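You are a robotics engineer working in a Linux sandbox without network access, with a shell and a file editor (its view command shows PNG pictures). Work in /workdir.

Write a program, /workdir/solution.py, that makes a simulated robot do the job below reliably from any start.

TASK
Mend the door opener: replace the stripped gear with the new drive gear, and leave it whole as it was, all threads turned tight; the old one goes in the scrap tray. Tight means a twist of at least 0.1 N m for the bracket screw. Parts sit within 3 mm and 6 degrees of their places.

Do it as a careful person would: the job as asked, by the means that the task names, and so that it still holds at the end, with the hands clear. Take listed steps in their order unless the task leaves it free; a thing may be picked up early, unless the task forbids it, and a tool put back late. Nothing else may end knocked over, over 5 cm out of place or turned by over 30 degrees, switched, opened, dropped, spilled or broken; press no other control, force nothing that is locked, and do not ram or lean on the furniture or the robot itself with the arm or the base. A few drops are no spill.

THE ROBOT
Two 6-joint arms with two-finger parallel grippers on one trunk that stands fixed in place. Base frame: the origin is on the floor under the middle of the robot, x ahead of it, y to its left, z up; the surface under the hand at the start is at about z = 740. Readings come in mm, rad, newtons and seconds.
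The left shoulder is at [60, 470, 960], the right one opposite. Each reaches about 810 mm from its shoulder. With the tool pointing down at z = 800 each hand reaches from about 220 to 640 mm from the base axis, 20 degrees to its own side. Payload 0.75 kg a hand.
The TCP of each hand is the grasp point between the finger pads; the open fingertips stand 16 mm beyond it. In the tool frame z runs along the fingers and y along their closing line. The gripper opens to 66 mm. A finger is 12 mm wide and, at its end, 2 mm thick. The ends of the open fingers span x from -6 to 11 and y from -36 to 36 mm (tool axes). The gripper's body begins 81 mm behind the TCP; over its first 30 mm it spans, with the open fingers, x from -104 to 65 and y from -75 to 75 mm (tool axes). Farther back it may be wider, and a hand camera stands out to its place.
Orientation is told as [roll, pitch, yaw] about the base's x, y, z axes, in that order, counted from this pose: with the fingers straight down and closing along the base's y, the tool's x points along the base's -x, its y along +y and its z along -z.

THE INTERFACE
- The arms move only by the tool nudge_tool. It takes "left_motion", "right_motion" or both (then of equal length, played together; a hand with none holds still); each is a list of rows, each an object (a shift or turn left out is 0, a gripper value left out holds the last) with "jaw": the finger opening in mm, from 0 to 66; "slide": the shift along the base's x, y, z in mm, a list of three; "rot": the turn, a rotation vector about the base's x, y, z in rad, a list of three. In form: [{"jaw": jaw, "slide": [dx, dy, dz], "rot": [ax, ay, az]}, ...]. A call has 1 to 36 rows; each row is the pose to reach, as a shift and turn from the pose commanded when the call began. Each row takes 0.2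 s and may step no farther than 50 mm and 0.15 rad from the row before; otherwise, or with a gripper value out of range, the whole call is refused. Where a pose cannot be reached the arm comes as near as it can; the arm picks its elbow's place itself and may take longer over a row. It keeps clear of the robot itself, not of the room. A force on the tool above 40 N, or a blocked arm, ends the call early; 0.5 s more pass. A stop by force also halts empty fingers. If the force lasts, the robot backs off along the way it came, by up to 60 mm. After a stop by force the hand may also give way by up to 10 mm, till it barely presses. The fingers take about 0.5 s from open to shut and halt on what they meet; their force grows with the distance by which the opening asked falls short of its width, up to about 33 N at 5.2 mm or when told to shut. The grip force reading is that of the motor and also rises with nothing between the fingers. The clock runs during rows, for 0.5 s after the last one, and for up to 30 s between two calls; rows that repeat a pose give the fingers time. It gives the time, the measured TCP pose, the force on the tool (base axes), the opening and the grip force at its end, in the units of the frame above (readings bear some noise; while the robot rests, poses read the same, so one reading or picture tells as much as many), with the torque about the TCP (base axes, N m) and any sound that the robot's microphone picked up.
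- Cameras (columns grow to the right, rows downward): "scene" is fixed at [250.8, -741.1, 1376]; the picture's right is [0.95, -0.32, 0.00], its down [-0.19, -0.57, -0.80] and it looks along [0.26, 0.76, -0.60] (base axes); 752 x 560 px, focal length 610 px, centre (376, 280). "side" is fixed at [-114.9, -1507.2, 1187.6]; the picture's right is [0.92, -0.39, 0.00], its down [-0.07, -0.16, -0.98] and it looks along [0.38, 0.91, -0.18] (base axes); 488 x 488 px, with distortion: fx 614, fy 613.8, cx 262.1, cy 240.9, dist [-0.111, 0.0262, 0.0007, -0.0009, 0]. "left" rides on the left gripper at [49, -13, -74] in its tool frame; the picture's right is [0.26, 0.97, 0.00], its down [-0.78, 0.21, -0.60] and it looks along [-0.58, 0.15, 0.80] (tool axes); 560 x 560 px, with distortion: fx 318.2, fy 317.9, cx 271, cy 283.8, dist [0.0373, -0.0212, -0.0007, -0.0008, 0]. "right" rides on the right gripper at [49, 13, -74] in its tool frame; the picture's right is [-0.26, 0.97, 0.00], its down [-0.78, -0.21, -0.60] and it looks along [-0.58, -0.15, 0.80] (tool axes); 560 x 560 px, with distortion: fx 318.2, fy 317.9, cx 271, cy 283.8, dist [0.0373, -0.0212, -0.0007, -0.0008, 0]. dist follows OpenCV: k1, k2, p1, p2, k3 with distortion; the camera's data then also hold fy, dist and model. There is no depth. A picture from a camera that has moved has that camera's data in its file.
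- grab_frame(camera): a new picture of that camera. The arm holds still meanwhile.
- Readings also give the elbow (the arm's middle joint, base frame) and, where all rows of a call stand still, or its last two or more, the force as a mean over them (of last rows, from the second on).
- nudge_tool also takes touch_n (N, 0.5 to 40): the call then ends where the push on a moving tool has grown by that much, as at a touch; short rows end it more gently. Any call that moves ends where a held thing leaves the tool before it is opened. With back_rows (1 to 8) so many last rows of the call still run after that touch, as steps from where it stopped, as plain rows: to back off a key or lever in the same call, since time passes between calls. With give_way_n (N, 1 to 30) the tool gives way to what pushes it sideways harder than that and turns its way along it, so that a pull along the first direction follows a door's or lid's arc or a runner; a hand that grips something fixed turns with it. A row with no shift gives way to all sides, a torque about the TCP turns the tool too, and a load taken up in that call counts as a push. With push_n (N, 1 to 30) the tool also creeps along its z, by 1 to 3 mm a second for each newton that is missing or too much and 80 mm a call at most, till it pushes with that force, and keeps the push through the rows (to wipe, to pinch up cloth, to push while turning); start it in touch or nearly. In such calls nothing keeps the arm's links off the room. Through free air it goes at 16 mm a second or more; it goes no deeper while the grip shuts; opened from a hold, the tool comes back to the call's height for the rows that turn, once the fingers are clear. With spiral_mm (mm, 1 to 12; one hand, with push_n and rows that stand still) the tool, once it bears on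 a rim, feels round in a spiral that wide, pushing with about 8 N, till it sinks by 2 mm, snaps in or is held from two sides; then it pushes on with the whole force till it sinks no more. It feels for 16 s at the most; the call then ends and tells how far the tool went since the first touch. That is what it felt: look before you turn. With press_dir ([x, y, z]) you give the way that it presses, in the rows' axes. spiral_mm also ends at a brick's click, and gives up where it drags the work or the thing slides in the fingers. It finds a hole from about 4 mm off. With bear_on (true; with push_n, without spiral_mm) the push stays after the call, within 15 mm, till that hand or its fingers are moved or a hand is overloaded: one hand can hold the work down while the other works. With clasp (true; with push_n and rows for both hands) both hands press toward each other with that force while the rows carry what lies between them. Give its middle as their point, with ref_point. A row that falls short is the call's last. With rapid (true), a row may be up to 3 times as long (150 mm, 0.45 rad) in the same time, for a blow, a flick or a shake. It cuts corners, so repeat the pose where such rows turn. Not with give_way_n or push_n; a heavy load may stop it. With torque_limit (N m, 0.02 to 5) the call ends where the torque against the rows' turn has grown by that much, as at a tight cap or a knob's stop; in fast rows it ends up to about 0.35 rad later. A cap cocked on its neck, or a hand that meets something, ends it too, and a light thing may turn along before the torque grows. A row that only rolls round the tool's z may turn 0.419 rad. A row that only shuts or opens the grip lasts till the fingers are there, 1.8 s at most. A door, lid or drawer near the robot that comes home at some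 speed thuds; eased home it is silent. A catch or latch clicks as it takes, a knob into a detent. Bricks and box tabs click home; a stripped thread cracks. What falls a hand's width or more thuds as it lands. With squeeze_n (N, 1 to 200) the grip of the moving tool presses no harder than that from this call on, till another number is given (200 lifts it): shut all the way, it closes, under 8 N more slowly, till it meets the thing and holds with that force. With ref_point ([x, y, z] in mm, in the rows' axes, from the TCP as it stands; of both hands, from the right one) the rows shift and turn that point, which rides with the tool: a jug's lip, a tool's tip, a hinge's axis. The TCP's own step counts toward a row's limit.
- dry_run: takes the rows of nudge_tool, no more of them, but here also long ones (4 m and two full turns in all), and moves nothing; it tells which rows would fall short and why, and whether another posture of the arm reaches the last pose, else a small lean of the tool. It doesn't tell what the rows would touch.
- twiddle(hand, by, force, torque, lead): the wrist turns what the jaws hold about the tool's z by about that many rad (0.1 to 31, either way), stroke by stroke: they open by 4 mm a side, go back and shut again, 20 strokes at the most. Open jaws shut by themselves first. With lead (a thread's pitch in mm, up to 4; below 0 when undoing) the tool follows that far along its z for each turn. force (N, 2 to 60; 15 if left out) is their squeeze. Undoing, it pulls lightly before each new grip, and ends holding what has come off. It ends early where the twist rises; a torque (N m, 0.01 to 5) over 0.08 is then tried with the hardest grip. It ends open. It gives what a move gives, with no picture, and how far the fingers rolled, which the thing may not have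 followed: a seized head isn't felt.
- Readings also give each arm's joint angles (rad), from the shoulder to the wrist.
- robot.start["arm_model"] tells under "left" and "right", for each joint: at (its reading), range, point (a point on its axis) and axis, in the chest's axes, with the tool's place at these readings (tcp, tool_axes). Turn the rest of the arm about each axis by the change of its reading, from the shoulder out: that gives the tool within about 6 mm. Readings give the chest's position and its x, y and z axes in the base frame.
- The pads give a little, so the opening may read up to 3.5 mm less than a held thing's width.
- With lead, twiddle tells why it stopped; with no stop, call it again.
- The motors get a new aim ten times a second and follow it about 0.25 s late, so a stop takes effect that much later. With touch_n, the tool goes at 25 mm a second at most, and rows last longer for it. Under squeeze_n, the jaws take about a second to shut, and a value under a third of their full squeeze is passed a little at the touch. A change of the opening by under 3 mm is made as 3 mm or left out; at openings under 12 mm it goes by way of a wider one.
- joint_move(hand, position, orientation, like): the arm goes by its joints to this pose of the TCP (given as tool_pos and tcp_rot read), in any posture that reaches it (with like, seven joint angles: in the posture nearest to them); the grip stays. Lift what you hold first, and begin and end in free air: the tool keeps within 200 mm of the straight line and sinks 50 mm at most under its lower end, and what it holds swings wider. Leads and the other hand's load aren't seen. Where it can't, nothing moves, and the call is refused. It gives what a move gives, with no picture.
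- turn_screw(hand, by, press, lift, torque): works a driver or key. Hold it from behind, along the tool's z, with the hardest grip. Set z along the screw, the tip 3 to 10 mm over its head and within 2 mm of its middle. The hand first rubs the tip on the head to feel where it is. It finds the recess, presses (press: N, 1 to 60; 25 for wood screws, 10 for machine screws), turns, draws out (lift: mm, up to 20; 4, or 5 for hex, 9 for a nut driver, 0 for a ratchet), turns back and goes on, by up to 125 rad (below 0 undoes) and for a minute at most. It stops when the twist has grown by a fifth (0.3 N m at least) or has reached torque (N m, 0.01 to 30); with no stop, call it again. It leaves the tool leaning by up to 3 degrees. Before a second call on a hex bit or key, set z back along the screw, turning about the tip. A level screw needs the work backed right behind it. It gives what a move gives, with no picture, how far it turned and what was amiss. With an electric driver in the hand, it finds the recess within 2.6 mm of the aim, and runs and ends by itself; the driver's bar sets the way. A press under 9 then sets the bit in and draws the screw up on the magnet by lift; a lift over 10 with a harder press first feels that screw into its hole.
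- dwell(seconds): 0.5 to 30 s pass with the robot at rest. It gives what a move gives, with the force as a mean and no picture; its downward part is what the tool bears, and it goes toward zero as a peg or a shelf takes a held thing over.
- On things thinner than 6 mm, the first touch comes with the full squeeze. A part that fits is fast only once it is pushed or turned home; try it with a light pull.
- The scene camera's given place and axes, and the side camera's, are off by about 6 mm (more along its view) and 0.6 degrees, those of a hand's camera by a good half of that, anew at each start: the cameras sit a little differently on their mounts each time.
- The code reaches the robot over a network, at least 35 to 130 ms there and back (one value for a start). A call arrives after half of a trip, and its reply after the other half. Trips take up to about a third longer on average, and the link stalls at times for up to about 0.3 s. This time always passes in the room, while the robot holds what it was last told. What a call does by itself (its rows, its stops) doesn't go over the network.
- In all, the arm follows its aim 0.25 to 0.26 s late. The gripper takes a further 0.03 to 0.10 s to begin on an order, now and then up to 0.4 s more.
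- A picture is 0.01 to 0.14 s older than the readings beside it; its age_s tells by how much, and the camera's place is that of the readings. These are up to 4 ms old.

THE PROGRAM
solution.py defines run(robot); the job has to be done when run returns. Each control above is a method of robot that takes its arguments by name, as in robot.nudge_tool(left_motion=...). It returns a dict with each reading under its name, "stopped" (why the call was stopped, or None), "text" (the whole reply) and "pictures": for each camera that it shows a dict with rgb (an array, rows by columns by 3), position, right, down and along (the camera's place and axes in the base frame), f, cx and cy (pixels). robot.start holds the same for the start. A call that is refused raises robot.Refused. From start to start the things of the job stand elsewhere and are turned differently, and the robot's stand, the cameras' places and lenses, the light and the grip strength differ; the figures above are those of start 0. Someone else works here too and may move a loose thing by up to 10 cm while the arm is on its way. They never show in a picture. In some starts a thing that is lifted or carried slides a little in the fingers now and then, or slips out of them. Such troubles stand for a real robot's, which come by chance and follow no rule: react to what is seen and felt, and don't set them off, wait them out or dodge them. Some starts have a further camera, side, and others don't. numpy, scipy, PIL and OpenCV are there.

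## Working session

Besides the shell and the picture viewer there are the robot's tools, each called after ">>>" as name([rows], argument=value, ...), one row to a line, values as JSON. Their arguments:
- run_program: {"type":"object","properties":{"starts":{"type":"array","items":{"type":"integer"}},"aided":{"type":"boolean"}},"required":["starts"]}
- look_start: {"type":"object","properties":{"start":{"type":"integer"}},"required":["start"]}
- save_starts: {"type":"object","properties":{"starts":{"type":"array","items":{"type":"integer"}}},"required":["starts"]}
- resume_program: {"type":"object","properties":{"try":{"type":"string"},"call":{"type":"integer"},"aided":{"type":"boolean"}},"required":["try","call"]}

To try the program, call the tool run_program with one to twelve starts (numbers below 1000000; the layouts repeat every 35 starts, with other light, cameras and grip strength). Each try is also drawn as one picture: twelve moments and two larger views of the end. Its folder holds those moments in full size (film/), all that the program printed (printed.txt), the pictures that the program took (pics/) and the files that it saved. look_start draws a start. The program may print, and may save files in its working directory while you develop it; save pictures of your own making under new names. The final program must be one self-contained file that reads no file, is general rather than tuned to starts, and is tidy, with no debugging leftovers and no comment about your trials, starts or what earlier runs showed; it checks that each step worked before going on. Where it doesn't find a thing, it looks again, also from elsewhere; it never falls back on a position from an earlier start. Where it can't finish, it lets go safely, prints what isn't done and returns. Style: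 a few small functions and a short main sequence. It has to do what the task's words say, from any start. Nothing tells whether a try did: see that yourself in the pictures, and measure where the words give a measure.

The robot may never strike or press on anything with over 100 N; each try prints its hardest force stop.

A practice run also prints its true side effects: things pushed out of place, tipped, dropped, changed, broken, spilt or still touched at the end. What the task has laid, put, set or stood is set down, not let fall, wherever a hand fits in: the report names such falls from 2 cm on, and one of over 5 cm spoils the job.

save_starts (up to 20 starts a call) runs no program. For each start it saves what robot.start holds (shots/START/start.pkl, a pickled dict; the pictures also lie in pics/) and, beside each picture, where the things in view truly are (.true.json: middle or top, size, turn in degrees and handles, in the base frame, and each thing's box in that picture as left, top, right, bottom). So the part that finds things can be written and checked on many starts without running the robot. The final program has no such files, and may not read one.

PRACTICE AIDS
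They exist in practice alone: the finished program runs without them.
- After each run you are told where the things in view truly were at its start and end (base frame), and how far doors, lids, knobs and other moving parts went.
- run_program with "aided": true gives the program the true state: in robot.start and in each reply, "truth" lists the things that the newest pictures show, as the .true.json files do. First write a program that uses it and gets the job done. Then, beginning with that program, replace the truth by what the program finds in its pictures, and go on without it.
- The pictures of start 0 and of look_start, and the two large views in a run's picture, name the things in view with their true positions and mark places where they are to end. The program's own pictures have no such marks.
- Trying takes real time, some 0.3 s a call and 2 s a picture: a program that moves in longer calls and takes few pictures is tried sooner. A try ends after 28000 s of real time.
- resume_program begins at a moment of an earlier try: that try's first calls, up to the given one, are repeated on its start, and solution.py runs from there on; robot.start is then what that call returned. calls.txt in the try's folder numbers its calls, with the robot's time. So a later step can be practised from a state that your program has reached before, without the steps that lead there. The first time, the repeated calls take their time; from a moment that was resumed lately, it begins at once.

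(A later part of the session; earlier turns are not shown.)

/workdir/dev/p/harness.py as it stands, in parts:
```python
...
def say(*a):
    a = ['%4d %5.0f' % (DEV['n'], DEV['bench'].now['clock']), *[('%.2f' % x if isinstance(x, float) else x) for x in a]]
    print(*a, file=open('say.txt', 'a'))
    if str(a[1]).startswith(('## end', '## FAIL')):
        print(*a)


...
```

```bash
cd /workdir/dev; cat > dr.sh <<'E'
for f in /workdir/runs/$(printf %03d $1)_*/say.txt; do echo -n "$(basename $(dirname $f)) "; grep -h DROPPED $f | sed 's/  */ /g; s/array//g' | cut -c1-150 | tr '\n' ' '; echo; done; python3 sm.py $1
E
sh dr.sh 67
```

```text
067_start0  64 97 DROPPED sprocket at [ -0.17 0.39 156.28] [('chain sprocket', ([ -4., -17., 114.]), 28)] 
067_start11 
067_start13  60 96 DROPPED sprocket at [ -1.06 1.29 138.39] [('chain sprocket', ([-4., -2., 93.]), 0)] 
067_start2  62 92 DROPPED sprocket at [ 1.72 -1.65 142.71] [('chain sprocket', ([ 5., -6., 93.]), 0)] 
067_start22  59 93 DROPPED sprocket at [ 2.54 2.02 164.68] [('chain sprocket', ([ -1., -42., 86.]), 169)] 
067_start23  61 102 DROPPED sprocket at [ 0.29 -0.83 148.79] [('chain sprocket', ([ -5., -4., 114.]), 20)] 
067_start26  72 118 DROPPED sprocket at [-143.19 -81.76 155.05] [('chain sprocket', ([-119., -76., 8.]), 0)] 
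067_start3  65 103 DROPPED sprocket at [-147.34 109.83 54.25] [('chain sprocket', ([-139., 114., 8.]), 0)] 
067_start5  63 99 DROPPED sprocket at [-122.86 87.72 159.39] [('chain sprocket', ([-128., 86., 8.]), 0)] 
067_start6  121 170 DROPPED sprocket at [ 0.74 -1.06 157.5 ] [('chain sprocket', ([ -6., 6., 114.]), 32)] 
067_start0 ## end 17 rocks  sweeps 0
    [2] 66 the sprocket is not in the hand
067_start11 ## FAILED in rocks  sweeps 0
    [2] 59 SLIP; [2] 60 the sprocket is not in the hand; [2]  Failed: the sprocket was not found
067_start13 ## end 17 rocks  sweeps 0
    [2] 62 the sprocket is not in the hand
067_start2 ## end 17 rocks  sweeps 0
    [2] 64 the sprocket is not in the hand
067_start22 ## FAILED in rocks  sweeps 0
    [2] 61 the sprocket is not in the hand; [2]  Failed: the sprocket was not found
067_start23 ## end 17 rocks  sweeps 0
    [2] 63 the sprocket is not in the hand
067_start26 ## end 17 rocks  sweeps 0
    [2] 74 the left arm was stopped on its way; [2] 96 the sprocket has moved
067_start3 ## end 17 rocks  sweeps 0
    [2] 67 the left arm was stopped on its way; [2] 84 the sprocket has moved
067_start5 ## end 17 rocks  sweeps 0
    [2] 65 the right arm was stopped on its way
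067_start6 ## end 17 rocks  sweeps 0
    [2] 123 the sprocket is not in the hand
```

```bash
cd /workdir/dev; wc -l p/*; cat p/a_vision.py p/b_things.py
```

```text
  304 p/a_vision.py
   99 p/b_things.py
  326 p/c_arm.py
  119 p/d_bench.py
   75 p/e_move.py
  158 p/f_carry.py
   66 p/g_screws.py
  161 p/h_driver.py
  116 p/harness.py
   60 p/y_main.py
   23 p/z_run.py
 1507 total
"""Replace the stripped drive gear of the door opener.

Lengths are in mm, angles in rad, poses are 4 x 4 matrices in the base frame.
"""
import copy
import itertools

import cv2
import numpy as np
from numpy.linalg import inv, norm
from scipy.spatial.transform import Rotation

TABLE = 740
UP = np.array([0., 0, 1])
DOWN = np.diag([-1., 1., -1.])


class Failed(Exception):
    """A step did not work."""


class Missed(Failed):
    """An attempt went wrong in a way that another one may mend."""


class Stuck(Missed):
    """A part does not come off the shaft."""


# ---------------------------------------------------------------- poses

def turn(v):
    return Rotation.from_rotvec(v).as_matrix()


def turn_of(R):
    return Rotation.from_matrix(R).as_rotvec()


def pose(p=(0, 0, 0), R=np.eye(3)):
    T = np.eye(4)
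    T[:3, :3], T[:3, 3] = R, p
    return T


def apply(T, P):
    return np.asarray(P, float) @ T[:3, :3].T + T[:3, 3]


def gap_to(A, B):
    """The shift and turn that take pose A to pose B."""
    return np.r_[B[:3, 3] - A[:3, 3], turn_of(B[:3, :3] @ A[:3, :3].T)]


def moved(T, d):
    return pose(T[:3, 3] + d[:3], turn(d[3:]) @ T[:3, :3])


def raised(T, dz):
    return pose(UP * dz) @ T


def heading(v):
    return np.arctan2(v[1], v[0])


def lean(T):
    return np.arccos(min(abs(T[2, 2]), 1))


def level(p, yaw=0.):
    return pose(p, turn(UP * yaw))


def flat(T):
    return level(T[:3, 3], heading(T[:, 0]))


def spun(T, yaw):
    """The pose T turned about its own axis to face that way."""
    return T @ level((0, 0, 0), heading(T[:3, :2].T @ [np.cos(yaw), np.sin(yaw), 0]))


def pointing(yaw, tilt=0.):
    """Axes of a hand that points down, tilted toward the heading yaw."""
    return turn(UP * yaw) @ turn([0, -tilt, 0]) @ DOWN


def first(option):
    return option[0]


def spread(*sigma):
    return np.diag(np.square(np.array(sigma, float)))


# ---------------------------------------------------------------- pictures

MAP = np.stack(np.meshgrid(np.arange(150, 800, 2.), np.arange(-700, 700, 2.)), -1)


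class View:
    """A picture (red, green, blue, and how far it is from dark grey) with the pose of its camera."""

    def __init__(self, picture, T=None):
        rgb = np.asarray(picture['rgb'], np.float32)
        self.rgb = np.dstack([rgb, 1.5 * rgb.max(2) - rgb.min(2)])
        self.img = cv2.GaussianBlur(self.rgb, (0, 0), .8)
        self.f = np.array([picture['f'], picture.get('fy', picture['f'])])
        self.c = np.array([picture['cx'], picture['cy']]) - .5
        self.dist = np.array(picture.get('dist', np.zeros(5)), float)
        axes = turn(turn_of(np.array([picture['right'], picture['down'], picture['along']]).T))
        self.T = pose(picture['position'], axes) if T is None else T
        self.hidden = np.zeros(self.rgb.shape[:2], np.uint8)

    def coarser(self, p, grain):
        """This view with pixels of at least grain mm at the point p."""
        size = min(round(len(self.rgb) * norm(p - self.T[:3, 3]) / self.f[0] / grain), len(self.rgb))
        view, k = copy.copy(self), size / len(self.rgb)
        view.rgb, view.hidden = (cv2.resize(a, None, fx=k, fy=k, interpolation=cv2.INTER_AREA)
                                 for a in (self.rgb, self.hidden))
        view.img, view.f, view.c = cv2.GaussianBlur(view.rgb, (0, 0), 1.), self.f * k, (self.c + .5) * k - .5
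        return view

    def project(self, P):
        q = (P - self.T[:3, 3]) @ self.T[:3, :3]
        x, y = np.moveaxis(q[..., :2] / np.maximum(q[..., 2:], 1.), -1, 0)
        k1, k2, p1, p2, _ = self.dist
        r = np.minimum(x * x + y * y, 2.)
        g = 1 + k1 * r + k2 * r * r
        return self.c + self.f * np.stack([x * g + 2 * p1 * x * y + p2 * (r + 2 * x * x),
                                           y * g + 2 * p2 * x * y + p1 * (r + 2 * y * y)], -1)

    def ray(self, u):
        K = np.array([[self.f[0], 0, self.c[0]], [0, self.f[1], self.c[1]], [0, 0, 1]])
        d = self.T[:3, :3] @ np.r_[cv2.undistortPoints(np.array([[u]], float), K, self.dist).ravel(), 1]
        return d / norm(d)

    def colour(self, u):
        m = np.asarray(u, np.float32)
        return cv2.remap(self.img, m[..., 0], m[..., 1], cv2.INTER_LINEAR, borderMode=cv2.BORDER_REPLICATE)

    def shows(self, u):
        h, w = self.hidden.shape
        x, y = np.clip(u[..., 0], 0, w - 1).astype(int), np.clip(u[..., 1], 0, h - 1).astype(int)
        return (x > 2) & (x < w - 3) & (y > 2) & (y < h - 3) & (self.hidden[y, x] == 0)

    def without(self, P):
        """This view with all that lies behind the points P left out."""
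        view, hull = copy.copy(self), cv2.convexHull(np.clip(self.project(P), -3000, 3000).astype(np.int32))
        view.hidden = cv2.polylines(cv2.fillConvexPoly(self.hidden.copy(), hull, 1), [hull], True, 1, 9)
        return view

    def plan(self, z):
        """Red, green and blue on the map's cells at the height z; zero where nothing is seen."""
        u = self.project(np.dstack([MAP, np.full(MAP.shape[:2], z)]))
        return np.moveaxis(self.colour(u)[..., :3] * self.shows(u)[..., None], -1, 0)

    def patches(self, colour, z, size, bridge=6):
        """Level poses of the patches of a colour that measure about size at the height z."""
        mask = cv2.morphologyEx(colour(*self.plan(z)).astype(np.uint8), cv2.MORPH_OPEN, np.ones((3, 3)))
        mask = cv2.morphologyEx(mask, cv2.MORPH_CLOSE, np.ones((bridge // 2, bridge // 2)))
        for contour in cv2.findContours(mask, cv2.RETR_EXTERNAL, cv2.CHAIN_APPROX_SIMPLE)[0]:
            middle, sides, angle = cv2.minAreaRect(MAP[contour[:, 0, 1], contour[:, 0, 0]].astype(np.float32))
            ratio = np.sort(sides) / np.sort(size)
            if ratio.min() > .55 and ratio.max() < 1.9:
                yield level([*middle, z], np.radians(angle + 90 * (sides[0] > sides[1])))


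def red(r, g, b):
    return r > 2.1 * g + 5


def blue(r, g, b):
    return b > 1.25 * r + 8


def yellow(r, g, b):
    return (g > .76 * r) & (b < .55 * g) & (r > 80)


def brown(r, g, b):
    return (r > 1.15 * g) & (r < 1.9 * g) & (g > 1.1 * b) & (r > 35)


def white(r, g, b):
    return (b > .55 * r) & (b > 1.7 * np.median(b[brown(r, g, b)]))


def grey(r, g, b):
    return (r < 1.25 * b) & (b < 1.25 * r) & ~white(r, g, b)


# ---------------------------------------------------------------- outlines
# One row for each sample of an edge: point, tangent, outward direction, the colour that the inside
# has more of, and the height of the wall below the edge.

BLUE, RED, WOOD, PALE = np.array([[-1, 0, 1, 0], [1, -1, 0, 0], [.8, .4, -.7, 0], [.7, .5, -.4, 0]])
WHITE, LIGHT, DARK = np.array([[0, .3, .7, 0], [.33, .33, .33, 0], [0, 0, 0, -1]])


def line(a, b, out, cue, wall=0., step=5.):
    a, b = np.array(a, float), np.array(b, float)
    n = max(2, int(norm(b - a) / step))
    return np.hstack([a + np.outer((np.arange(n) + .5) / n, b - a),
                      np.tile(np.r_[(b - a) / norm(b - a), out, cue, wall], (n, 1))])


def ring(r, z, cue, wall=0., n=24, at=(0, 0)):
    a = np.arange(n) * 2 * np.pi / n
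    out = np.stack([np.cos(a), np.sin(a), 0 * a], 1)
    return np.hstack([out * r + [*at, z], np.cross(UP, out), out, np.tile(np.r_[cue, wall], (n, 1))])


def turned(*profile):
    """Points on a round body, from pairs of radius and height."""
    return np.vstack([ring(r, z, LIGHT, n=12)[:, :3] for r, z in profile])


def oblong(x, y, z, cue, wall=0., corner=0., step=5.):
    return np.vstack([line((s * x, corner - y, z), (s * x, y - corner, z), (s, 0, 0), cue, wall, step) for s in (-1, 1)]
                     + [line((corner - x, s * y, z), (x - corner, s * y, z), (0, s, 0), cue, wall, step) for s in (-1, 1)])


def toothed(root, tip, count, z, cue, wall):
    a = (np.arange(count)[:, None] + [-.375, -.15, .15, .375]).ravel() * 2 * np.pi / count
    P = np.c_[np.c_[np.cos(a), np.sin(a)] * np.tile([root, tip, tip, root], count)[:, None], np.full(len(a), z)]
    return np.vstack([line(p, q, np.cross(q - p, UP) / norm(q - p), cue, wall) for p, q in zip(P, np.roll(P, -1, 0))])


def placed(E, T):
    return np.hstack([apply(T, E[:, :3]), E[:, 3:6] @ T[:3, :3].T, E[:, 6:9] @ T[:3, :3].T, E[:, 9:]])


def lay(view, E, T):
    """The points of the outline E that bound it in this view, their pixels and outward normals."""
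    P = E[:, :3].copy()
    P[:, 2] -= E[:, 13] * (np.sum((apply(inv(T), view.T[:3, 3]) - P) * E[:, 6:9], 1) > 0)
    u, along, out = (view.project(apply(T, P + d)) for d in (0, E[:, 3:6] * .1, E[:, 6:9] * .1))
    n = (along - u)[:, ::-1] * [1, -1]
    return P, u, n * (np.sign(np.sum(n * (out - u), 1)) / (norm(n, axis=1) + 1e-9))[:, None]


def match(view, E, u, n, reach, least):
    """How far along its normal each sample meets a fitting edge, and how clear that is."""
    d = np.arange(-reach - 2, reach + 2.01, .5)
    probe = u[:, None] + d[:, None] * n[:, None]
    side = (n[:, ::-1] * [1, -1])[:, None]
    c = sum(np.einsum('ndk,nk->nd', view.colour(probe + k * side), E[:, 9:13]) for k in (-1.5, 0, 1.5)) / 3
    s = (c[:, :-6] - c[:, 6:]) * view.shows(probe[:, 3:-3])
    a, b, c, d = s[:, :-2], s[:, 1:-1], s[:, 2:], d[4:-4]
    peak = (b >= a) & (b >= c) & (a > 0) & (c > 0) & (b > least)
    best = np.arange(len(s)), np.argmax(peak * b * np.exp(-.35 * (d / reach) ** 2), 1)
    a, b, c = a[best], b[best], c[best]
    return d[best[1]] + .25 * (a - c) / np.minimum(a - 2 * b + c, -1e-6), peak[best] * np.minimum(b / (3 * least), 1)


def fit(view, E, expected, pivot, doubt, guess=None, reaches=(10, 7, 5, 3, 2, 2), least=7):
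    """Fit an outline's pose to a view. Gives the pose, the share that matches, and the doubt left."""
    T = expected if guess is None else guess
    local, prior = apply(inv(expected), pivot), inv(doubt)
    for reach in reaches:
        P, u, n = lay(view, E, T)
        seen = view.shows(u)
        if seen.sum() < max(6, .15 * len(E)):
            return expected, 0., doubt
        P, u, n = P[seen], u[seen], n[seen]
        off, w = match(view, E[seen], u, n, reach, least)
        goal = u + off[:, None] * n
        for scale in (reach / 2, reach / 3, reach / 4):
            X, c = apply(T, P), apply(T, local)
            u = view.project(X)
            r = np.sum((goal - u) * n, 1)
            g = np.stack([np.sum((view.project(X + e * .1) - u) * n, 1) * 10 for e in np.eye(3)], 1)
            J, W = np.hstack([g, np.cross(X - c, g)]), .5 * w / (1 + (r / max(scale, .6)) ** 2) ** 2
            H = J.T @ (J * W[:, None]) + prior
            d = np.linalg.solve(H, J.T @ (W * r) - prior @ np.r_[c - pivot, gap_to(expected, T)[3:]])
            T = pose(c + d[:3], turn(d[3:])) @ pose(-c) @ T
    return T, np.average((w > 0) & (abs(r) < 1.2), weights=1 / (((n @ n.T) ** 8).sum(1) + 10)), inv(H)


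def sweep(view, E, T, span, step=3, count=3):
    """The likeliest poses among those that T gives when it is swung about the camera."""
    _, u, n = lay(view, E, T)
    seen = view.shows(u)
    if seen.sum() < 6:
        return [T]
    g = np.arange(-span, span + 1, step)
    shifts = np.stack(np.meshgrid(g, g), -1).reshape(-1, 1, 2)
    at = u + shifts
    s = np.einsum('snk,nk->sn', view.colour(at - 4 * n) - view.colour(at + 4 * n), E[:, 9:13])
    score = (np.clip(s, -15, 40) * view.shows(at) / (((n @ n.T) ** 8 * seen).sum(1) + 10)).sum(1)
    middle, eye, poses = u[seen].mean(0), view.T[:3, 3], []
    for _ in range(count):
        best = shifts[np.argmax(score), 0]
        score[norm(shifts[:, 0] - best, axis=1) < 9] = -np.inf
        poses.append(pose(eye, turn(np.cross(view.ray(middle), view.ray(middle + best)))) @ pose(-eye) @ T)
    return poses


def best_fit(fits):
    return max(fits, key=lambda f: f[1], default=(None, 0.))


# ---------------------------------------------------------------- the things
# Each frame has its origin in the middle of the thing's underside; the opener's lies under its shaft.

PLATE = np.vstack([
    line((-60.3, -90, 18), (-60.3, 200, 18), (-1, 0, 0), BLUE, 2),
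    line((-60, -90.1, 18), (105, -90.1, 18), (0, -1, 0), BLUE, 2, 4),
    line((-60, 200.9, 18), (105, 200.9, 18), (0, 1, 0), BLUE, 2, 4),
    line((105.1, -90, 48.7), (105.1, 120, 48.7), (1, 0, 0), BLUE),
    line((-75.5, -105, 13), (-75.5, 216, 13), (-1, 0, 0), WOOD, 0, 6),
    line((-75, -105.4, 13), (119, -105.4, 13), (0, -1, 0), WOOD, 0, 6),
    line((-75, 216.3, 13), (119, 216.3, 13), (0, 1, 0), WOOD, 0, 6)])
BRACKET = oblong(20, 72, 3.5, BLUE, 3.5, step=2)
BRACKET = BRACKET[abs(BRACKET[:, 1]) > 43]
POSTS = np.vstack([ring(3, 71, -LIGHT, n=12, at=(0, y)) for y in (-58, 58)])
SCREWS = {'left': (0, 58, 77.5), 'right': (0, -58, 77.5)}
HEAD = ring(5.4, 0, -BLUE, n=16)
FITTINGS = np.vstack([ring(13, 85, -BLUE), *(placed(HEAD, pose(p)) for p in SCREWS.values())])
HOLE = ring(4.5, 0, -LIGHT, n=16)
PINCH = np.array([2., 0, 10])
HOLSTER = pose((0, -60, 5))


class Thing:
    """What a thing looks like, how it is held, and where it is."""
    grain, bridge, turns, phases, sure, shown, play = .1, 6, 2, (0,), .6, .5, .14
    detail, standoff, T, held, misses, fell = None, 15, None, None, 0, False

    def __init__(self, name, size, edges, colour, mark, **more):
        self.name, self.edges, self.colour, self.mark = name, edges, colour, np.array(mark)
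        x, y, z = np.array(size) / [2, 2, 1]
        self.patch, self.height, self.boxes, self.round = size[:2], z, [(-x, -y, 0, x, y, z)], x == y
        self.hull = turned((x, 0), (x, z / 2), (x / 2, z)) if self.round else list(itertools.product((-x, x), (-y, y), (0, z)))
        self.bulk = np.array([(a * x, b * y, 0) for a in (-1, 0, 1) for b in (-1, -.5, 0, .5, 1)
                              if not self.round or a * a + b * b < 1.3])
        self.__dict__.update(more)

    def fit(self, view, T, shift, tilt, reaches=(10, 7, 5, 3, 2, 2), axes=np.eye(3), height=0):
        """The pose near T that fits best, and how well. Shift and tilt are the doubts along and about the axes."""
        edges, grain = self.detail if self.detail and max(shift) < 5 else (self.edges, self.grain)
        view, axes = view.coarser(T[:3, 3], grain), np.kron(np.eye(2), axes)
        doubt = axes @ spread(*shift, *tilt, .1) @ axes.T
        found, good, _ = best_fit(fit(view, edges, T @ level((0, 0, 0), phase), apply(T, UP * height), doubt,
                                      reaches=reaches) for phase in self.phases)
        if self.round:
            found = found @ level((0, 0, 0), -heading((inv(T) @ found)[:, 0]))
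        return found, good * min(1, view.shows(lay(view, edges, found)[1]).mean() / self.shown)

    def guesses(self, view, z):
        """Poses at the height z that the patches of the thing's colour suggest."""
        for patch in view.patches(self.colour, z + self.mark[2], self.patch, self.bridge):
            for yaw in np.linspace(0, 2 * np.pi, 1 if self.round else self.turns, endpoint=False):
                T = patch @ level((0, 0, 0), yaw) @ pose(-self.mark)
                yield T if self.round else level(sweep(view, self.edges, T, 21, count=1)[0][:3, 3], heading(T[:, 0]))

    def search(self, view, z=TABLE, near=None, radius=np.inf):
        """The best fit of the thing, upright at the height z."""
        guesses = [T for T in self.guesses(view, z) if near is None or norm((T - near)[:2, 3]) < radius]
        if near is not None:
            guesses = [T for T in guesses if self.round or T[:2, 0] @ near[:2, 0] > 0]
            guesses += [pose((x, y, 0)) @ near for x, y in ((0, 0), (18, 18), (18, -18), (-18, 18), (-18, -18))]
        return best_fit(self.fit(view, T, (20, 20, 6), (.02, .02)) for T in guesses)

    def aslant(self, view, near):
        """The best fit of the thing, tilted any way, about the level pose near."""
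        tilts = [np.zeros(3), *.4 * ring(1, 0, LIGHT, n=8)[:, :3]]
        T, _ = best_fit(self.fit(view, near @ pose(R=turn(tilt)), (8, 8, 12), (.15, .15)) for tilt in tilts)
        return self.fit(view, T, (4, 4, 8), (.15, .15))

    def grips(self):
        """Poses of the hand in the frame of the thing: tilted more and more about the closing line."""
        ways = [(0, 1)] if self.round else [(side * np.pi / 2, sign) for side in (-1, 1) for sign in (-1, 1)]
        return [pose(UP * self.pinch, pointing(yaw, sign * tilt)) @ pose(-PINCH)
                for yaw, sign in ways for tilt in np.arange(0, .6 if self.round else .36, .07)]


def make_things():
    bore = ring(6.3, 30, -LIGHT, n=12)
    gear = dict(mark=(0, 0, 12), grain=1.5, seat=34, pinch=22, width=28.4,
                detail=(np.vstack([bore, ring(28.2, 13.5, -LIGHT, n=32)]), .6))
    holes = [ring(3.2, 70, -LIGHT, n=8, at=(0, y)) for y in (5, 55)]
    return dict(
        opener=Thing('opener', (40, 144, 0), np.vstack([PLATE, placed(BRACKET, pose(UP * 72))]), blue, (0, 0, 77),
                     bridge=70, sure=.5,
                     boxes=[(-76, -106, 0, 119, 217, 20), (98, -90, 0, 108, 200, 50), (0, 85, 0, 90, 200, 92),
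                            (-55, 95, 0, -5, 195, 55), (-22, -72, 0, 22, 72, 82), (-25, -25, 0, 25, 25, 119)]),
        cap=Thing('shaft cap', (25, 25, 17), ring(11.45, 17, RED, 17), red, (0, 0, 12),
                  grain=.5, seat=102, pinch=11, width=22.4),
        sprocket=Thing('sprocket', (48, 48, 17), toothed(20, 25.7, 12, 4, DARK, 4), grey, (0, 0, 3),
                       grain=.6, phases=(0, .13, .26, .39), seat=85, pinch=12.5, width=22.4),
        bracket=Thing('bracket', (40, 144, 14), BRACKET, blue, (0, 0, 5),
                      grain=.4, bridge=30, play=.02, seat=72, pinch=4, width=39.8),
        old=Thing('stripped gear', (71, 71, 30), ring(34, 13, WOOD, 13, 48), yellow, **gear),
        new=Thing('new gear', (71, 71, 30), np.vstack([bore, ring(34, 13, WHITE, 13, 48)]), white, **gear),
        tray=Thing('scrap tray', (110, 130, 28), oblong(55, 65, 28, RED, 28, 14), red, (0, 0, 20), grain=1.5, turns=1,
                   shown=.4, standoff=130),
        block=Thing('screwdriver block', (70, 162, 70), np.vstack([oblong(35, 81, 70, PALE, 0, 3), *holes]), yellow,
                    (0, -60, 197), patch=(34, 34), turns=24, grain=1, sure=.7, shown=.9),
        driver=Thing('screwdriver', (44, 44, 207), None, yellow, (0, 0, 195), width=24, play=.1,
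                     bulk=np.outer(np.arange(0, 200, 20), UP), hull=turned((10, 97), (16, 110), (16, 135))))
```

```bash
cd /workdir/dev; cat p/c_arm.py p/d_bench.py
```

```text
# ---------------------------------------------------------------- the arms

TIPS = np.array([3.5, 0, 16])
FINGERS = np.array([(2, 28, 8, 9), (2, -28, 8, 9), (2, 0, 8, 9), (0, 38, -30, 22), (0, -38, -30, 22)], float)
BODY = np.array([(0, 50, -85, 28), (0, -50, -85, 28), (47, 0, -84, 25), (-80, 0, -105, 28), (-45, 0, -110, 28),
                 (0, 0, -135, 45), (0, 0, -195, 42)], float)


def finger_outline(gap):
    parts = []
    for s in (-1, 1):
        near, far = np.array([8.9, s * (gap / 2 + 1.3), 16]), np.array([-1.2, s * gap / 2, 16])
        back, flank = np.array([-14.7, s * 4.1, -40]), np.array([4., s * 9.05, -20])
        parts += [line(far + [1, 0, 0], far + [9, 0, 0], (0, -s, 0), -LIGHT, 0, .5),
                  line(far + .05 * back, far + .9 * back, (0, -s, 0), -LIGHT, 0, 2.5),
                  line(near + .1 * flank, near + .8 * flank, (1, 0, .5), -LIGHT, 0, 1.6)]
    return np.vstack(parts)


def finger_bulk(gap, side):
    corners = np.array([(-1.2, 0, 16), (8.9, 0, 16), (8.9, 1.5, 16), (-27, 7, -55), (17, 7, -55), (18, 24, -30),
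                        (-20, 40, -45)])
    return (corners + [0, gap / 2, 0]) * [1, side, 1]


class Arm:
    """An arm's model, that model's errors as learnt from pictures, and the arm's moves."""
    JOINTS = [0, 1, 3, 4, 5, 6]
    FRICTION = np.array([.003, .015, .003, .002, .002, .002])
    REACH, LOWEST = 592, 1.2

    def __init__(self, bench, name):
        self.bench, self.name, self.side = bench, name, 1 if name == 'left' else -1
        model, chest = bench.now['arm_model'][name], np.array(bench.now['chest position'])
        self.zero, axes, points = (np.array(model[key])[self.JOINTS] for key in ('at', 'axis', 'point'))
        self.axes, self.points = axes / norm(axes, axis=1)[:, None], points + chest
        self.rest = pose(model['tcp'] + chest, turn(turn_of(np.transpose(model['tool_axes']))))
        self.shoulder = self.points[1]
        self.picture = bench.now['pictures'][name]
        self.mount = inv(self.reading()) @ View(self.picture).T
        self.bias, self.doubt = np.zeros(9), spread(.02, .04, .04, .06, .05, .02, 10, 10, 4)
        self.sag, self.seen_at = np.array([0, .018, .006, 0, 0, 0]), self.joints()
        self.aim, self.load = None, None
        self.home = pose((300, 400 * self.side, 1060), pointing(0))

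    def get(self, key):
        return np.array(self.bench.now[f'{self.name}_{key}'])

    def joints(self):
        return self.get('joint angles')[self.JOINTS]

    def wrist(self):
        return self.joints()[5] * np.sign(self.axes[5] @ self.rest[:3, 2])

    def reading(self):
        return pose(self.get('tool_pos'), Rotation.from_euler('xyz', self.get('tcp_rot')).as_matrix() @ DOWN)

    def forward(self, q):
        """The model's tool pose and Jacobian at the joint angles q."""
        T, axes, points = np.eye(4), [], []
        for axis, point, R in zip(self.axes, self.points, turn(self.axes * (q - self.zero)[:, None])):
            axes.append(T[:3, :3] @ axis)
            points.append(apply(T, point))
            T = T @ pose(point - R @ point, R)
        T = T @ self.rest
        return T, np.vstack([np.cross(axes, T[:3, 3] - points).T, np.transpose(axes)])

    def reading_at(self, q):
        return self.forward(q)[0] @ inv(self.forward(self.joints())[0]) @ self.reading()

    @staticmethod
    def without(J, joint, gap):
        """The turns of the other joints that close the gap; the tool's lean gives way."""
        weight = np.array([1, 1, 1, 30, 30, 30.])
        return np.linalg.lstsq(np.delete(J, joint, 1) * weight[:, None], gap * weight, rcond=None)[0]

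    def joints_at(self, reading, q):
        T = reading @ inv(self.reading()) @ self.forward(self.joints())[0]
        for _ in range(60):
            now, J = self.forward(q)
            d = np.linalg.solve(J, gap_to(now, T))
            if q[2] + d[2] < .1:
                d = np.insert(self.without(J, 2, gap_to(now, T) - J[:, 2] * (.1 - q[2])), 2, .1 - q[2])
            q = q + d / max(1., abs(d).max() / .3)
            if abs(d).max() < 1e-5:
                break
        return q

    def true(self, q=None):
        """Where the tool really is at the joint readings q."""
        return pose(self.bias[6:]) @ self.reading_at((self.joints() if q is None else q) + self.bias[:6])

    def solve(self, T, q, shoulder=None):
        """Joint readings near q for the true pose T, if need be with the shoulder's angle given."""
        q = self.joints_at(pose(-self.bias[6:]) @ T, q + self.bias[:6]) - self.bias[:6]
        if shoulder is not None or q[1] > self.LOWEST:
            q[1] = shoulder or self.LOWEST
            for _ in range(4):
                q += np.insert(self.without(self.forward(q + self.bias[:6])[1], 1, gap_to(self.true(q), T)), 1, 0)
        return q

    # seeing

    def calibrate(self, least):
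        """Correct the camera's mount from the outline of the fingers."""
        view, E = View(self.bench.picture(self.name), self.mount), finger_outline(self.get('finger_gap'))
        T, good, _ = best_fit(fit(view, E, np.eye(4), PINCH, spread(5, 5, 5, .005, .005, .005), pose(p), (7, 5, 3, 2, 2), 4)
                              for p in itertools.product(range(-10, 11, 4), repeat=3))
        say('calibrate', self.name, T[:3, 3], good)  #D
        if good > least:
            self.mount = inv(T) @ self.mount
        return good > least

    def masked(self, tool, load):
        """The last picture as a view from this pose of the tool, less what the fingers and the load hide."""
        view = View(self.picture, tool @ self.mount)
        for side in (-1, 1):
            view = view.without(apply(tool, finger_bulk(self.get('finger_gap'), side)))
        return view.without(apply(tool @ load.held, load.hull)) if load else view

    def view(self, of_load=False):
        """A new picture. Where it shows the opener, that corrects the arm's model."""
        self.picture, where = self.bench.picture(self.name), self.bench.opener.T
        located = where is not None and self.locate(self.masked(self.true(), self.load), self.bench.landmarks(), where)
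        view = self.masked(self.true(), None if of_load else self.load)
        view.located = located
        self.bench.note(self, view)  #D
        return view

    def locate(self, view, E, where):
        q, tool = self.joints(), self.true()
        drift = .0005 + abs(q - self.seen_at)[[0, 1, 2, 2, 2, 5]] * [.012, .012, .012, .012, .012, .0024]
        doubt = self.doubt + spread(*drift, .2, .2, .2)
        H = np.hstack([self.forward(q + self.bias[:6])[1], np.eye(6)[:, :3]])
        S = H @ doubt @ H.T + spread(.1, .1, .1, .001, .001, .001)
        guesses = sweep(view, E, where, 60, 3, 4) if np.trace(S[:3, :3]) > 16 else []
        T, good, left = best_fit(fit(view, E, where, tool[:3, 3], S, guess) for guess in guesses + [where])
        target, gain = where @ inv(T) @ tool, doubt @ H.T @ inv(S)
        say('  locate', self.name, gap_to(tool, target)[:3], np.degrees(gap_to(tool, target)[3:]), good, np.sqrt(np.diag(left))[:3])  #D
        if good < min(.42 + .015 * norm((target - tool)[:3, 3]), .75):
            return False
        for _ in range(3):
            self.bias = self.bias + gain @ gap_to(self.true(), target)
        self.doubt, self.seen_at = doubt - gain @ (S - left) @ gain.T, q
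        return True

    # planning

    def stretch(self, T):
        """From the shoulder to the wrist."""
        return T[:3, 3] - 200 * T[:3, 2] - self.shoulder

    def twist(self, T):
        """The hand's yaw, counted from the arm's own heading."""
        return heading(turn(-UP * heading(self.stretch(T))) @ np.cross(T[:3, 1], UP))

    def between(self, A, B, shares):
        """Poses on the straight way from A to B, turning the way that the wrist can."""
        yaw = UP * (self.twist(B) - self.twist(A) + heading(self.stretch(B)) - heading(self.stretch(A)))
        rest = turn_of(turn(-yaw) @ B[:3, :3] @ A[:3, :3].T)
        return [pose(A[:3, 3] * (1 - s) + B[:3, 3] * s, turn(yaw * s) @ turn(rest * s) @ A[:3, :3]) for s in shares]

    def within_reach(self, T, spare=12):
        v = self.stretch(T)
        excess = 1 - np.sqrt((self.REACH - spare) ** 2 - v[2] ** 2) / norm(v[:2])
        return pose(-max(excess, 0) * v * [1, 1, 0]) @ T

    def clearance(self, T, whole=True):
        """How far the forearm and the hand stay from all things; if whole, also the fingers and their load."""
        v = self.stretch(T)
        rise = UP - v * v[2] / (v @ v)
        elbow = v / 2 + rise / norm(rise) * np.sqrt(max(303 ** 2 - v @ v / 4, 0))
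        balls = np.vstack([BODY, FINGERS]) if whole else BODY
        if whole and self.load:
            balls = np.vstack([balls, np.pad(apply(self.load.held, self.load.bulk), ((0, 0), (0, 1)))])
        P = np.vstack([apply(T, balls[:, :3]), self.shoulder + np.linspace(v, elbow, 7)])
        return (self.bench.distance(P, self.load) - np.r_[balls[:, 3], np.full(7, 32)]).min()

    def room(self, T, whole=True):
        return min(self.clearance(T, whole), 3 * (self.REACH - norm(self.stretch(T))))

    def over(self, T, least=30):
        """The lowest pose above T from which the hand can move sideways."""
        return next((raised(T, h) for h in range(least, 220, 5) if self.clearance(raised(T, h)) > 10), raised(T, least))

    def route(self, A, B):
        """The lowest clear way from A to B."""
        best, enough = (-np.inf, None), min(self.room(A) - 1, self.room(B) - 1, 15)
        for z in range(TABLE + 40, 1120, 30):
            stops = [A, *(self.within_reach(raised(T, z - T[2, 3])) for T in (A, B) if T[2, 3] < z), B]
            room = min(self.room(T) for P, Q in zip(stops, stops[1:])
                       for T in self.between(P, Q, np.linspace(0, 1, 3 + int(norm(gap_to(P, Q)[:3]) / 20))))
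            best = max(best, (room, stops), key=first)
            if room >= enough:
                break
        say('  route', self.name, [T[:3, 3].round() for T in best[1]], 'room', best[0], enough)  #D
        return best[1][1:]

    # moving

    def sync(self):
        """Command the pose that the arm is in, so that the commanded pose is known."""
        self.aim = self.reading_at(self.joints() - self.sag)
        self.bench.call('joint_move', hand=self.name, position=self.aim[:3, 3].tolist(),
                        orientation=Rotation.from_matrix(self.aim[:3, :3] @ DOWN).as_euler('xyz').tolist(),
                        like=np.insert(self.joints(), 2, 0).tolist())

    def send(self, steps, jaw=None, **options):
        """Play shifts and turns from the commanded pose. Tells whether they ran to their end."""
        grip = {} if jaw is None else {'jaw': jaw}
        rows = [dict(slide=d[:3].tolist(), rot=d[3:].tolist(), **grip) for d in steps]
        reply = self.bench.call('nudge_tool', **{self.name + '_motion': rows}, **options)
        stopped = reply['stopped'] or 'out of reach' in reply['text']
        self.aim = moved(self.aim, steps[-1])
        if stopped:
            say('STOPPED', stopped, self.true()[:3, 3], self.get('finger_gap'))  #D
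            self.sync()
        return not stopped

    def go(self, T, step=25., stiff=False, free=True):
        """Move straight to the true pose T, leading each joint by its sag and friction."""
        start, now = self.joints(), self.true()
        half = self.between(now, T, [.5])[0]
        n = int(max(1, np.ceil(norm(gap_to(now, T)[:3]) / step), np.ceil(norm(gap_to(now, half)[3:]) / .055)))
        shares = np.r_[.5, 1:n, n - .3, n - .08, n] / n if n > 1 else [1]
        aims, q, way = [], start, np.zeros(6)
        for P in self.between(now, T, shares):
            last, q = q, self.solve(P, q, start[1] if stiff else None)
            way = np.clip(way + (q - last) / .004, -1, 1)
            aims.append(self.reading_at(q - self.sag + self.FRICTION * way))
        if not self.follow(aims + aims[-1:]):
            return False
        if free:
            off = self.joints() - self.joints_at(self.aim, self.joints())
            slid = (abs(way) == 1) & ((self.joints() - start) * way > .005)
            seen = np.where(slid, off + self.FRICTION * way, np.clip(self.sag, off - self.FRICTION, off + self.FRICTION))
            self.sag = self.sag + .3 * (seen - self.sag)
        return True

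    def follow(self, aims):
        d = gap_to(self.aim, aims[0])
        n = int(max(norm(d[:3]) / 45, norm(d[3:]) / .14)) + 1
        aims = [moved(self.aim, d * k / n) for k in range(1, n)] + aims
        return all(self.send([gap_to(self.aim, A) for A in aims[k:k + 24]]) for k in range(0, len(aims), 24))

    def settle(self, T, tolerance=1., tries=3):
        for _ in range(tries):
            d = gap_to(self.true(), T)
            if norm(d[:3] * [1, 1, .6]) > tolerance or norm(d[3:]) > .025:
                self.go(T, stiff=abs(self.solve(T, self.joints())[1] - self.joints()[1]) < .015)

    def travel(self, T):
        """Go to T round all that is known to stand in the way. The other arm makes room first."""
        for arm in self.bench.arms:
            if arm is not self and arm.true()[1, 3] * arm.side < 350:
                arm.travel_alone(arm.home)
        self.bench.working = self
        self.travel_alone(T)

    def travel_alone(self, T):
        for stop in self.route(self.true(), T):
            if not self.go(stop, 25 if self.load else 35):
                raise Missed(f'the {self.name} arm was stopped on its way')

    def roll(self, angle, wait=0, sink=0, **options):
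        """Wait so many rows, bear down, and turn the hand while the wrist keeps the fingertips in place."""
        steps, wrist = [np.zeros(6)] * wait, apply(self.aim, (0, 0, -200))
        for a in np.linspace(0, angle, int(abs(angle) / .4) + 2):
            T = self.aim @ level((0, 0, 0), a)
            swing = turn(np.cross(apply(T, TIPS) - wrist, apply(self.aim, TIPS) - wrist) / 216 ** 2)
            steps.append(gap_to(self.aim, pose(wrist - UP * sink, swing) @ pose(-wrist) @ T))
        return self.send(steps, **options)

    def jaw(self, gap, rows=2, **options):
        return self.send([np.zeros(6)] * rows, gap, **options)

    def holds(self):
        return abs(self.get('finger_gap') - self.load.width) < 3.2

    def check_grip(self):
        if not self.holds():
            raise Missed(f'the {self.load.name} is not in the hand')

    def land(self, point, goal, clear, depth, tolerance=.5):
        """Sink by the shoulder alone while the wrist steers a point of the hand over the goal.

        The point stays clear above the goal until it is centred; then it is led to that depth below it.
        """
        for left in range(20, -1, -1):
            q, tool, step = self.joints(), self.true(), np.zeros(6)
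            J, miss = self.forward(q + self.bias[:6])[1], goal - apply(tool, point)
            J = J[:3] + np.cross(J[3:].T, tool[:3, :3] @ point).T
            say('    land', -miss)  #D
            centred = bool(not left or norm(miss[:2]) < tolerance and -miss[2] < clear + 1.5)
            step[1] = (miss[2] - depth if centred else np.clip(miss[2] + clear, -4, 0)) / J[2, 1]
            step[3:5] = np.linalg.solve(J[:2, 3:5], miss[:2] - J[:2, 1] * step[1] if centred else .8 * miss[:2])
            aim = self.joints_at(self.aim, q)
            self.follow([self.reading_at(aim + step * share) for share in (.25, .5, .75) * centred + (1, 1, 1)])
            if self.load:
                self.check_grip()
            if centred:
                say('    landed', apply(self.true(), point) - goal, self.get('ft_force'), 20 - left)  #D
                return

    def ease(self, T, way):
        """Go up (way 1) or down to T in short steps, and rock the load where it binds. Tells whether it got there."""
        rock, left = 2, way * (T - self.true())[2, 3]
        while left > 4.5 and rock < 6 and self.holds():
            self.go(raised(T, -way * max(left - 14, -3)), 5, free=False)
            say('   ease', gap_to(T, self.true())[:3], self.get('ft_force'))  #D
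            if way * (T - self.true())[2, 3] > max(left - 4, 4.5):
                rock, y = rock + .7, self.true()[:3, 1]
                self.send([np.r_[rock * (np.cross(y, UP) * np.sin(a) + .4 * y * np.sin(2 * a)),
                                 self.load.play * (UP * np.sin(2 * a) + .3 * y * np.sin(3 * a))]
                           for a in np.linspace(0, 2 * np.pi, 17)[1:]])
                say('    rock', gap_to(T, self.true())[:3], self.get('ft_force'))  #D
            left = way * (T - self.true())[2, 3]
        self.check_grip()
        return left < 4.5

    def press(self, force):
        """Push down in small steps until the tool bears that force or something snaps home."""
        for _ in range(force):
            if self.get('ft_force')[2] > force or 'snap' in self.bench.heard:
                break
            self.send([np.r_[-3 * UP, 0, 0, 0]])
# ---------------------------------------------------------------- the bench

PLATFORM = 180, 838


class Bench:
    """The robot, the things before it, and the bare table as far as it has been seen."""

    def __init__(self, robot):
        self.robot, self.now, self.things = robot, robot.start, make_things()
        self.__dict__.update(self.things)
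        self.left, self.right = self.arms = Arm(self, 'left'), Arm(self, 'right')
        self.working, self.heard, self.table = self.right, '', np.zeros(MAP.shape[:2], bool)

    def call(self, name, **arguments):
        reply = getattr(self.robot, name)(**arguments)
        if 'left_tool_pos' in reply:
            self.now, self.heard = reply, f"{self.heard} {reply.get('heard', '')}".strip()
        return reply

    def picture(self, camera):
        self.call('dwell', seconds=.5)
        return self.call('grab_frame', camera=camera)['pictures'][camera]

    def distance(self, P, *ignored):
        """How far the points P are from the nearest thing, or from the robot's own platform."""
        least = norm(np.maximum(P[:, ::2] - PLATFORM, 0), axis=1)
        for thing in self.things.values():
            if thing.T is not None and thing not in ignored:
                p = ((P - thing.T[:3, 3]) @ thing.T[:3, :3])[:, None]
                low, high = np.hsplit(np.array(thing.boxes), 2)
                d = np.maximum(low - p, p - high)
                least = np.minimum(least, (norm(np.maximum(d, 0), axis=2) + np.minimum(d.max(2), 0)).min(1))
        return least

    def nearest(self, T):
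        return min(self.arms, key=lambda arm: norm(T[:3, 3] - arm.shoulder))

    def holder(self):
        return next((arm for arm in self.arms if arm.load), None)

    def on_shaft(self, T):
        return norm((T - self.opener.T)[:2, 3]) < 8 and T[2, 3] > TABLE + 25

    def seat(self, part):
        return raised(self.opener.T, part.seat)

    def landmarks(self):
        """The opener's outline: with the bracket while that is on, and its fittings while the screwdriver is out."""
        if any(arm.load is self.driver for arm in self.arms):
            return np.vstack([self.opener.edges, FITTINGS])
        return self.opener.edges if self.bracket.T is not None and self.on_shaft(self.bracket.T) else np.vstack([PLATE, POSTS])

    def scene(self):
        view = View(self.picture('scene'))
        self.note(None, view)  #D
        return view

    def lookouts(self, thing):
        """Pictures from ever more places, those nearest to the thing's last place first."""
        yield self.scene()
        places = [(arm, pose((330, y * arm.side, 1050), pointing(0, tilt)))
                  for y in (130, 400, 260) for arm in self.arms for tilt in (0, .45)]
        if thing.T is not None:
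            places.sort(key=lambda place: abs(place[1][1, 3] - thing.T[1, 3]))
        for arm, T in places:
            arm.travel(T)
            yield arm.view()
            yield self.scene()

    def find(self, thing, views=(), heights=(0,)):
        """Find a thing that stands at one of these heights over the table, in these views or else in new ones."""
        for view in itertools.chain(views, self.lookouts(thing)):
            self.map_table(view)
            T, good, z = best_fit((*thing.search(view, TABLE + z), TABLE + z) for z in heights)
            say('find', thing.name, None if T is None else T[:3, 3], good)  #D
            if good > thing.sure:
                thing.T = raised(flat(T), z - T[2, 3])
                return
        raise Failed(f'the {thing.name} was not found')

    def map_table(self, view):
        self.table |= cv2.morphologyEx(brown(*view.plan(TABLE)).astype(np.uint8), cv2.MORPH_CLOSE, np.ones((7, 7))) > 0


def orient(bench, arm):
    """Fit an arm's model to the opener from high above it. Gives that view."""
    arm.doubt = arm.doubt + spread(*[.005] * 6, 2, 2, 2)
    for shift in ((-50, 0, 290), (-90, 40, 290), (-30, -40, 290), (-70, 0, 290)):
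        arm.travel(arm.within_reach(pose(apply(bench.opener.T, shift) + [0, 30 * arm.side, 0], pointing(0))))
        view = arm.view()
        if view.located:
            return view
    raise Failed(f'the {arm.name} hand does not see the opener')


def survey(bench):
    """Find all things, and fit each arm's model to the opener."""
    views = [View(bench.now['pictures']['scene'])]
    for arm in bench.arms:
        arm.sync()
        arm.go(pose([*arm.true()[:2, 3], arm.home[2, 3]], pointing(0)), 35)
        for x, y, least in ((0, 0, .9), (80, 0, .85), (40, 70, .8), (40, -70, .7)):
            arm.go(pose((x, y, 0)) @ arm.home, 35)
            if arm.calibrate(least):
                break
        else:
            raise Failed(f'the {arm.name} camera does not see its fingers')
    views.append(bench.scene())
    bench.find(bench.opener, views)
    for part in (bench.cap, bench.sprocket, bench.bracket, bench.old):
        part.T = bench.seat(part)
    for arm in bench.arms:
        views.insert(0, orient(bench, arm))
    for view in views:
        bench.map_table(view)
    for thing in (bench.block, bench.tray, bench.new):
        bench.find(thing, views)
    bench.driver.T = bench.block.T @ HOLSTER
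```

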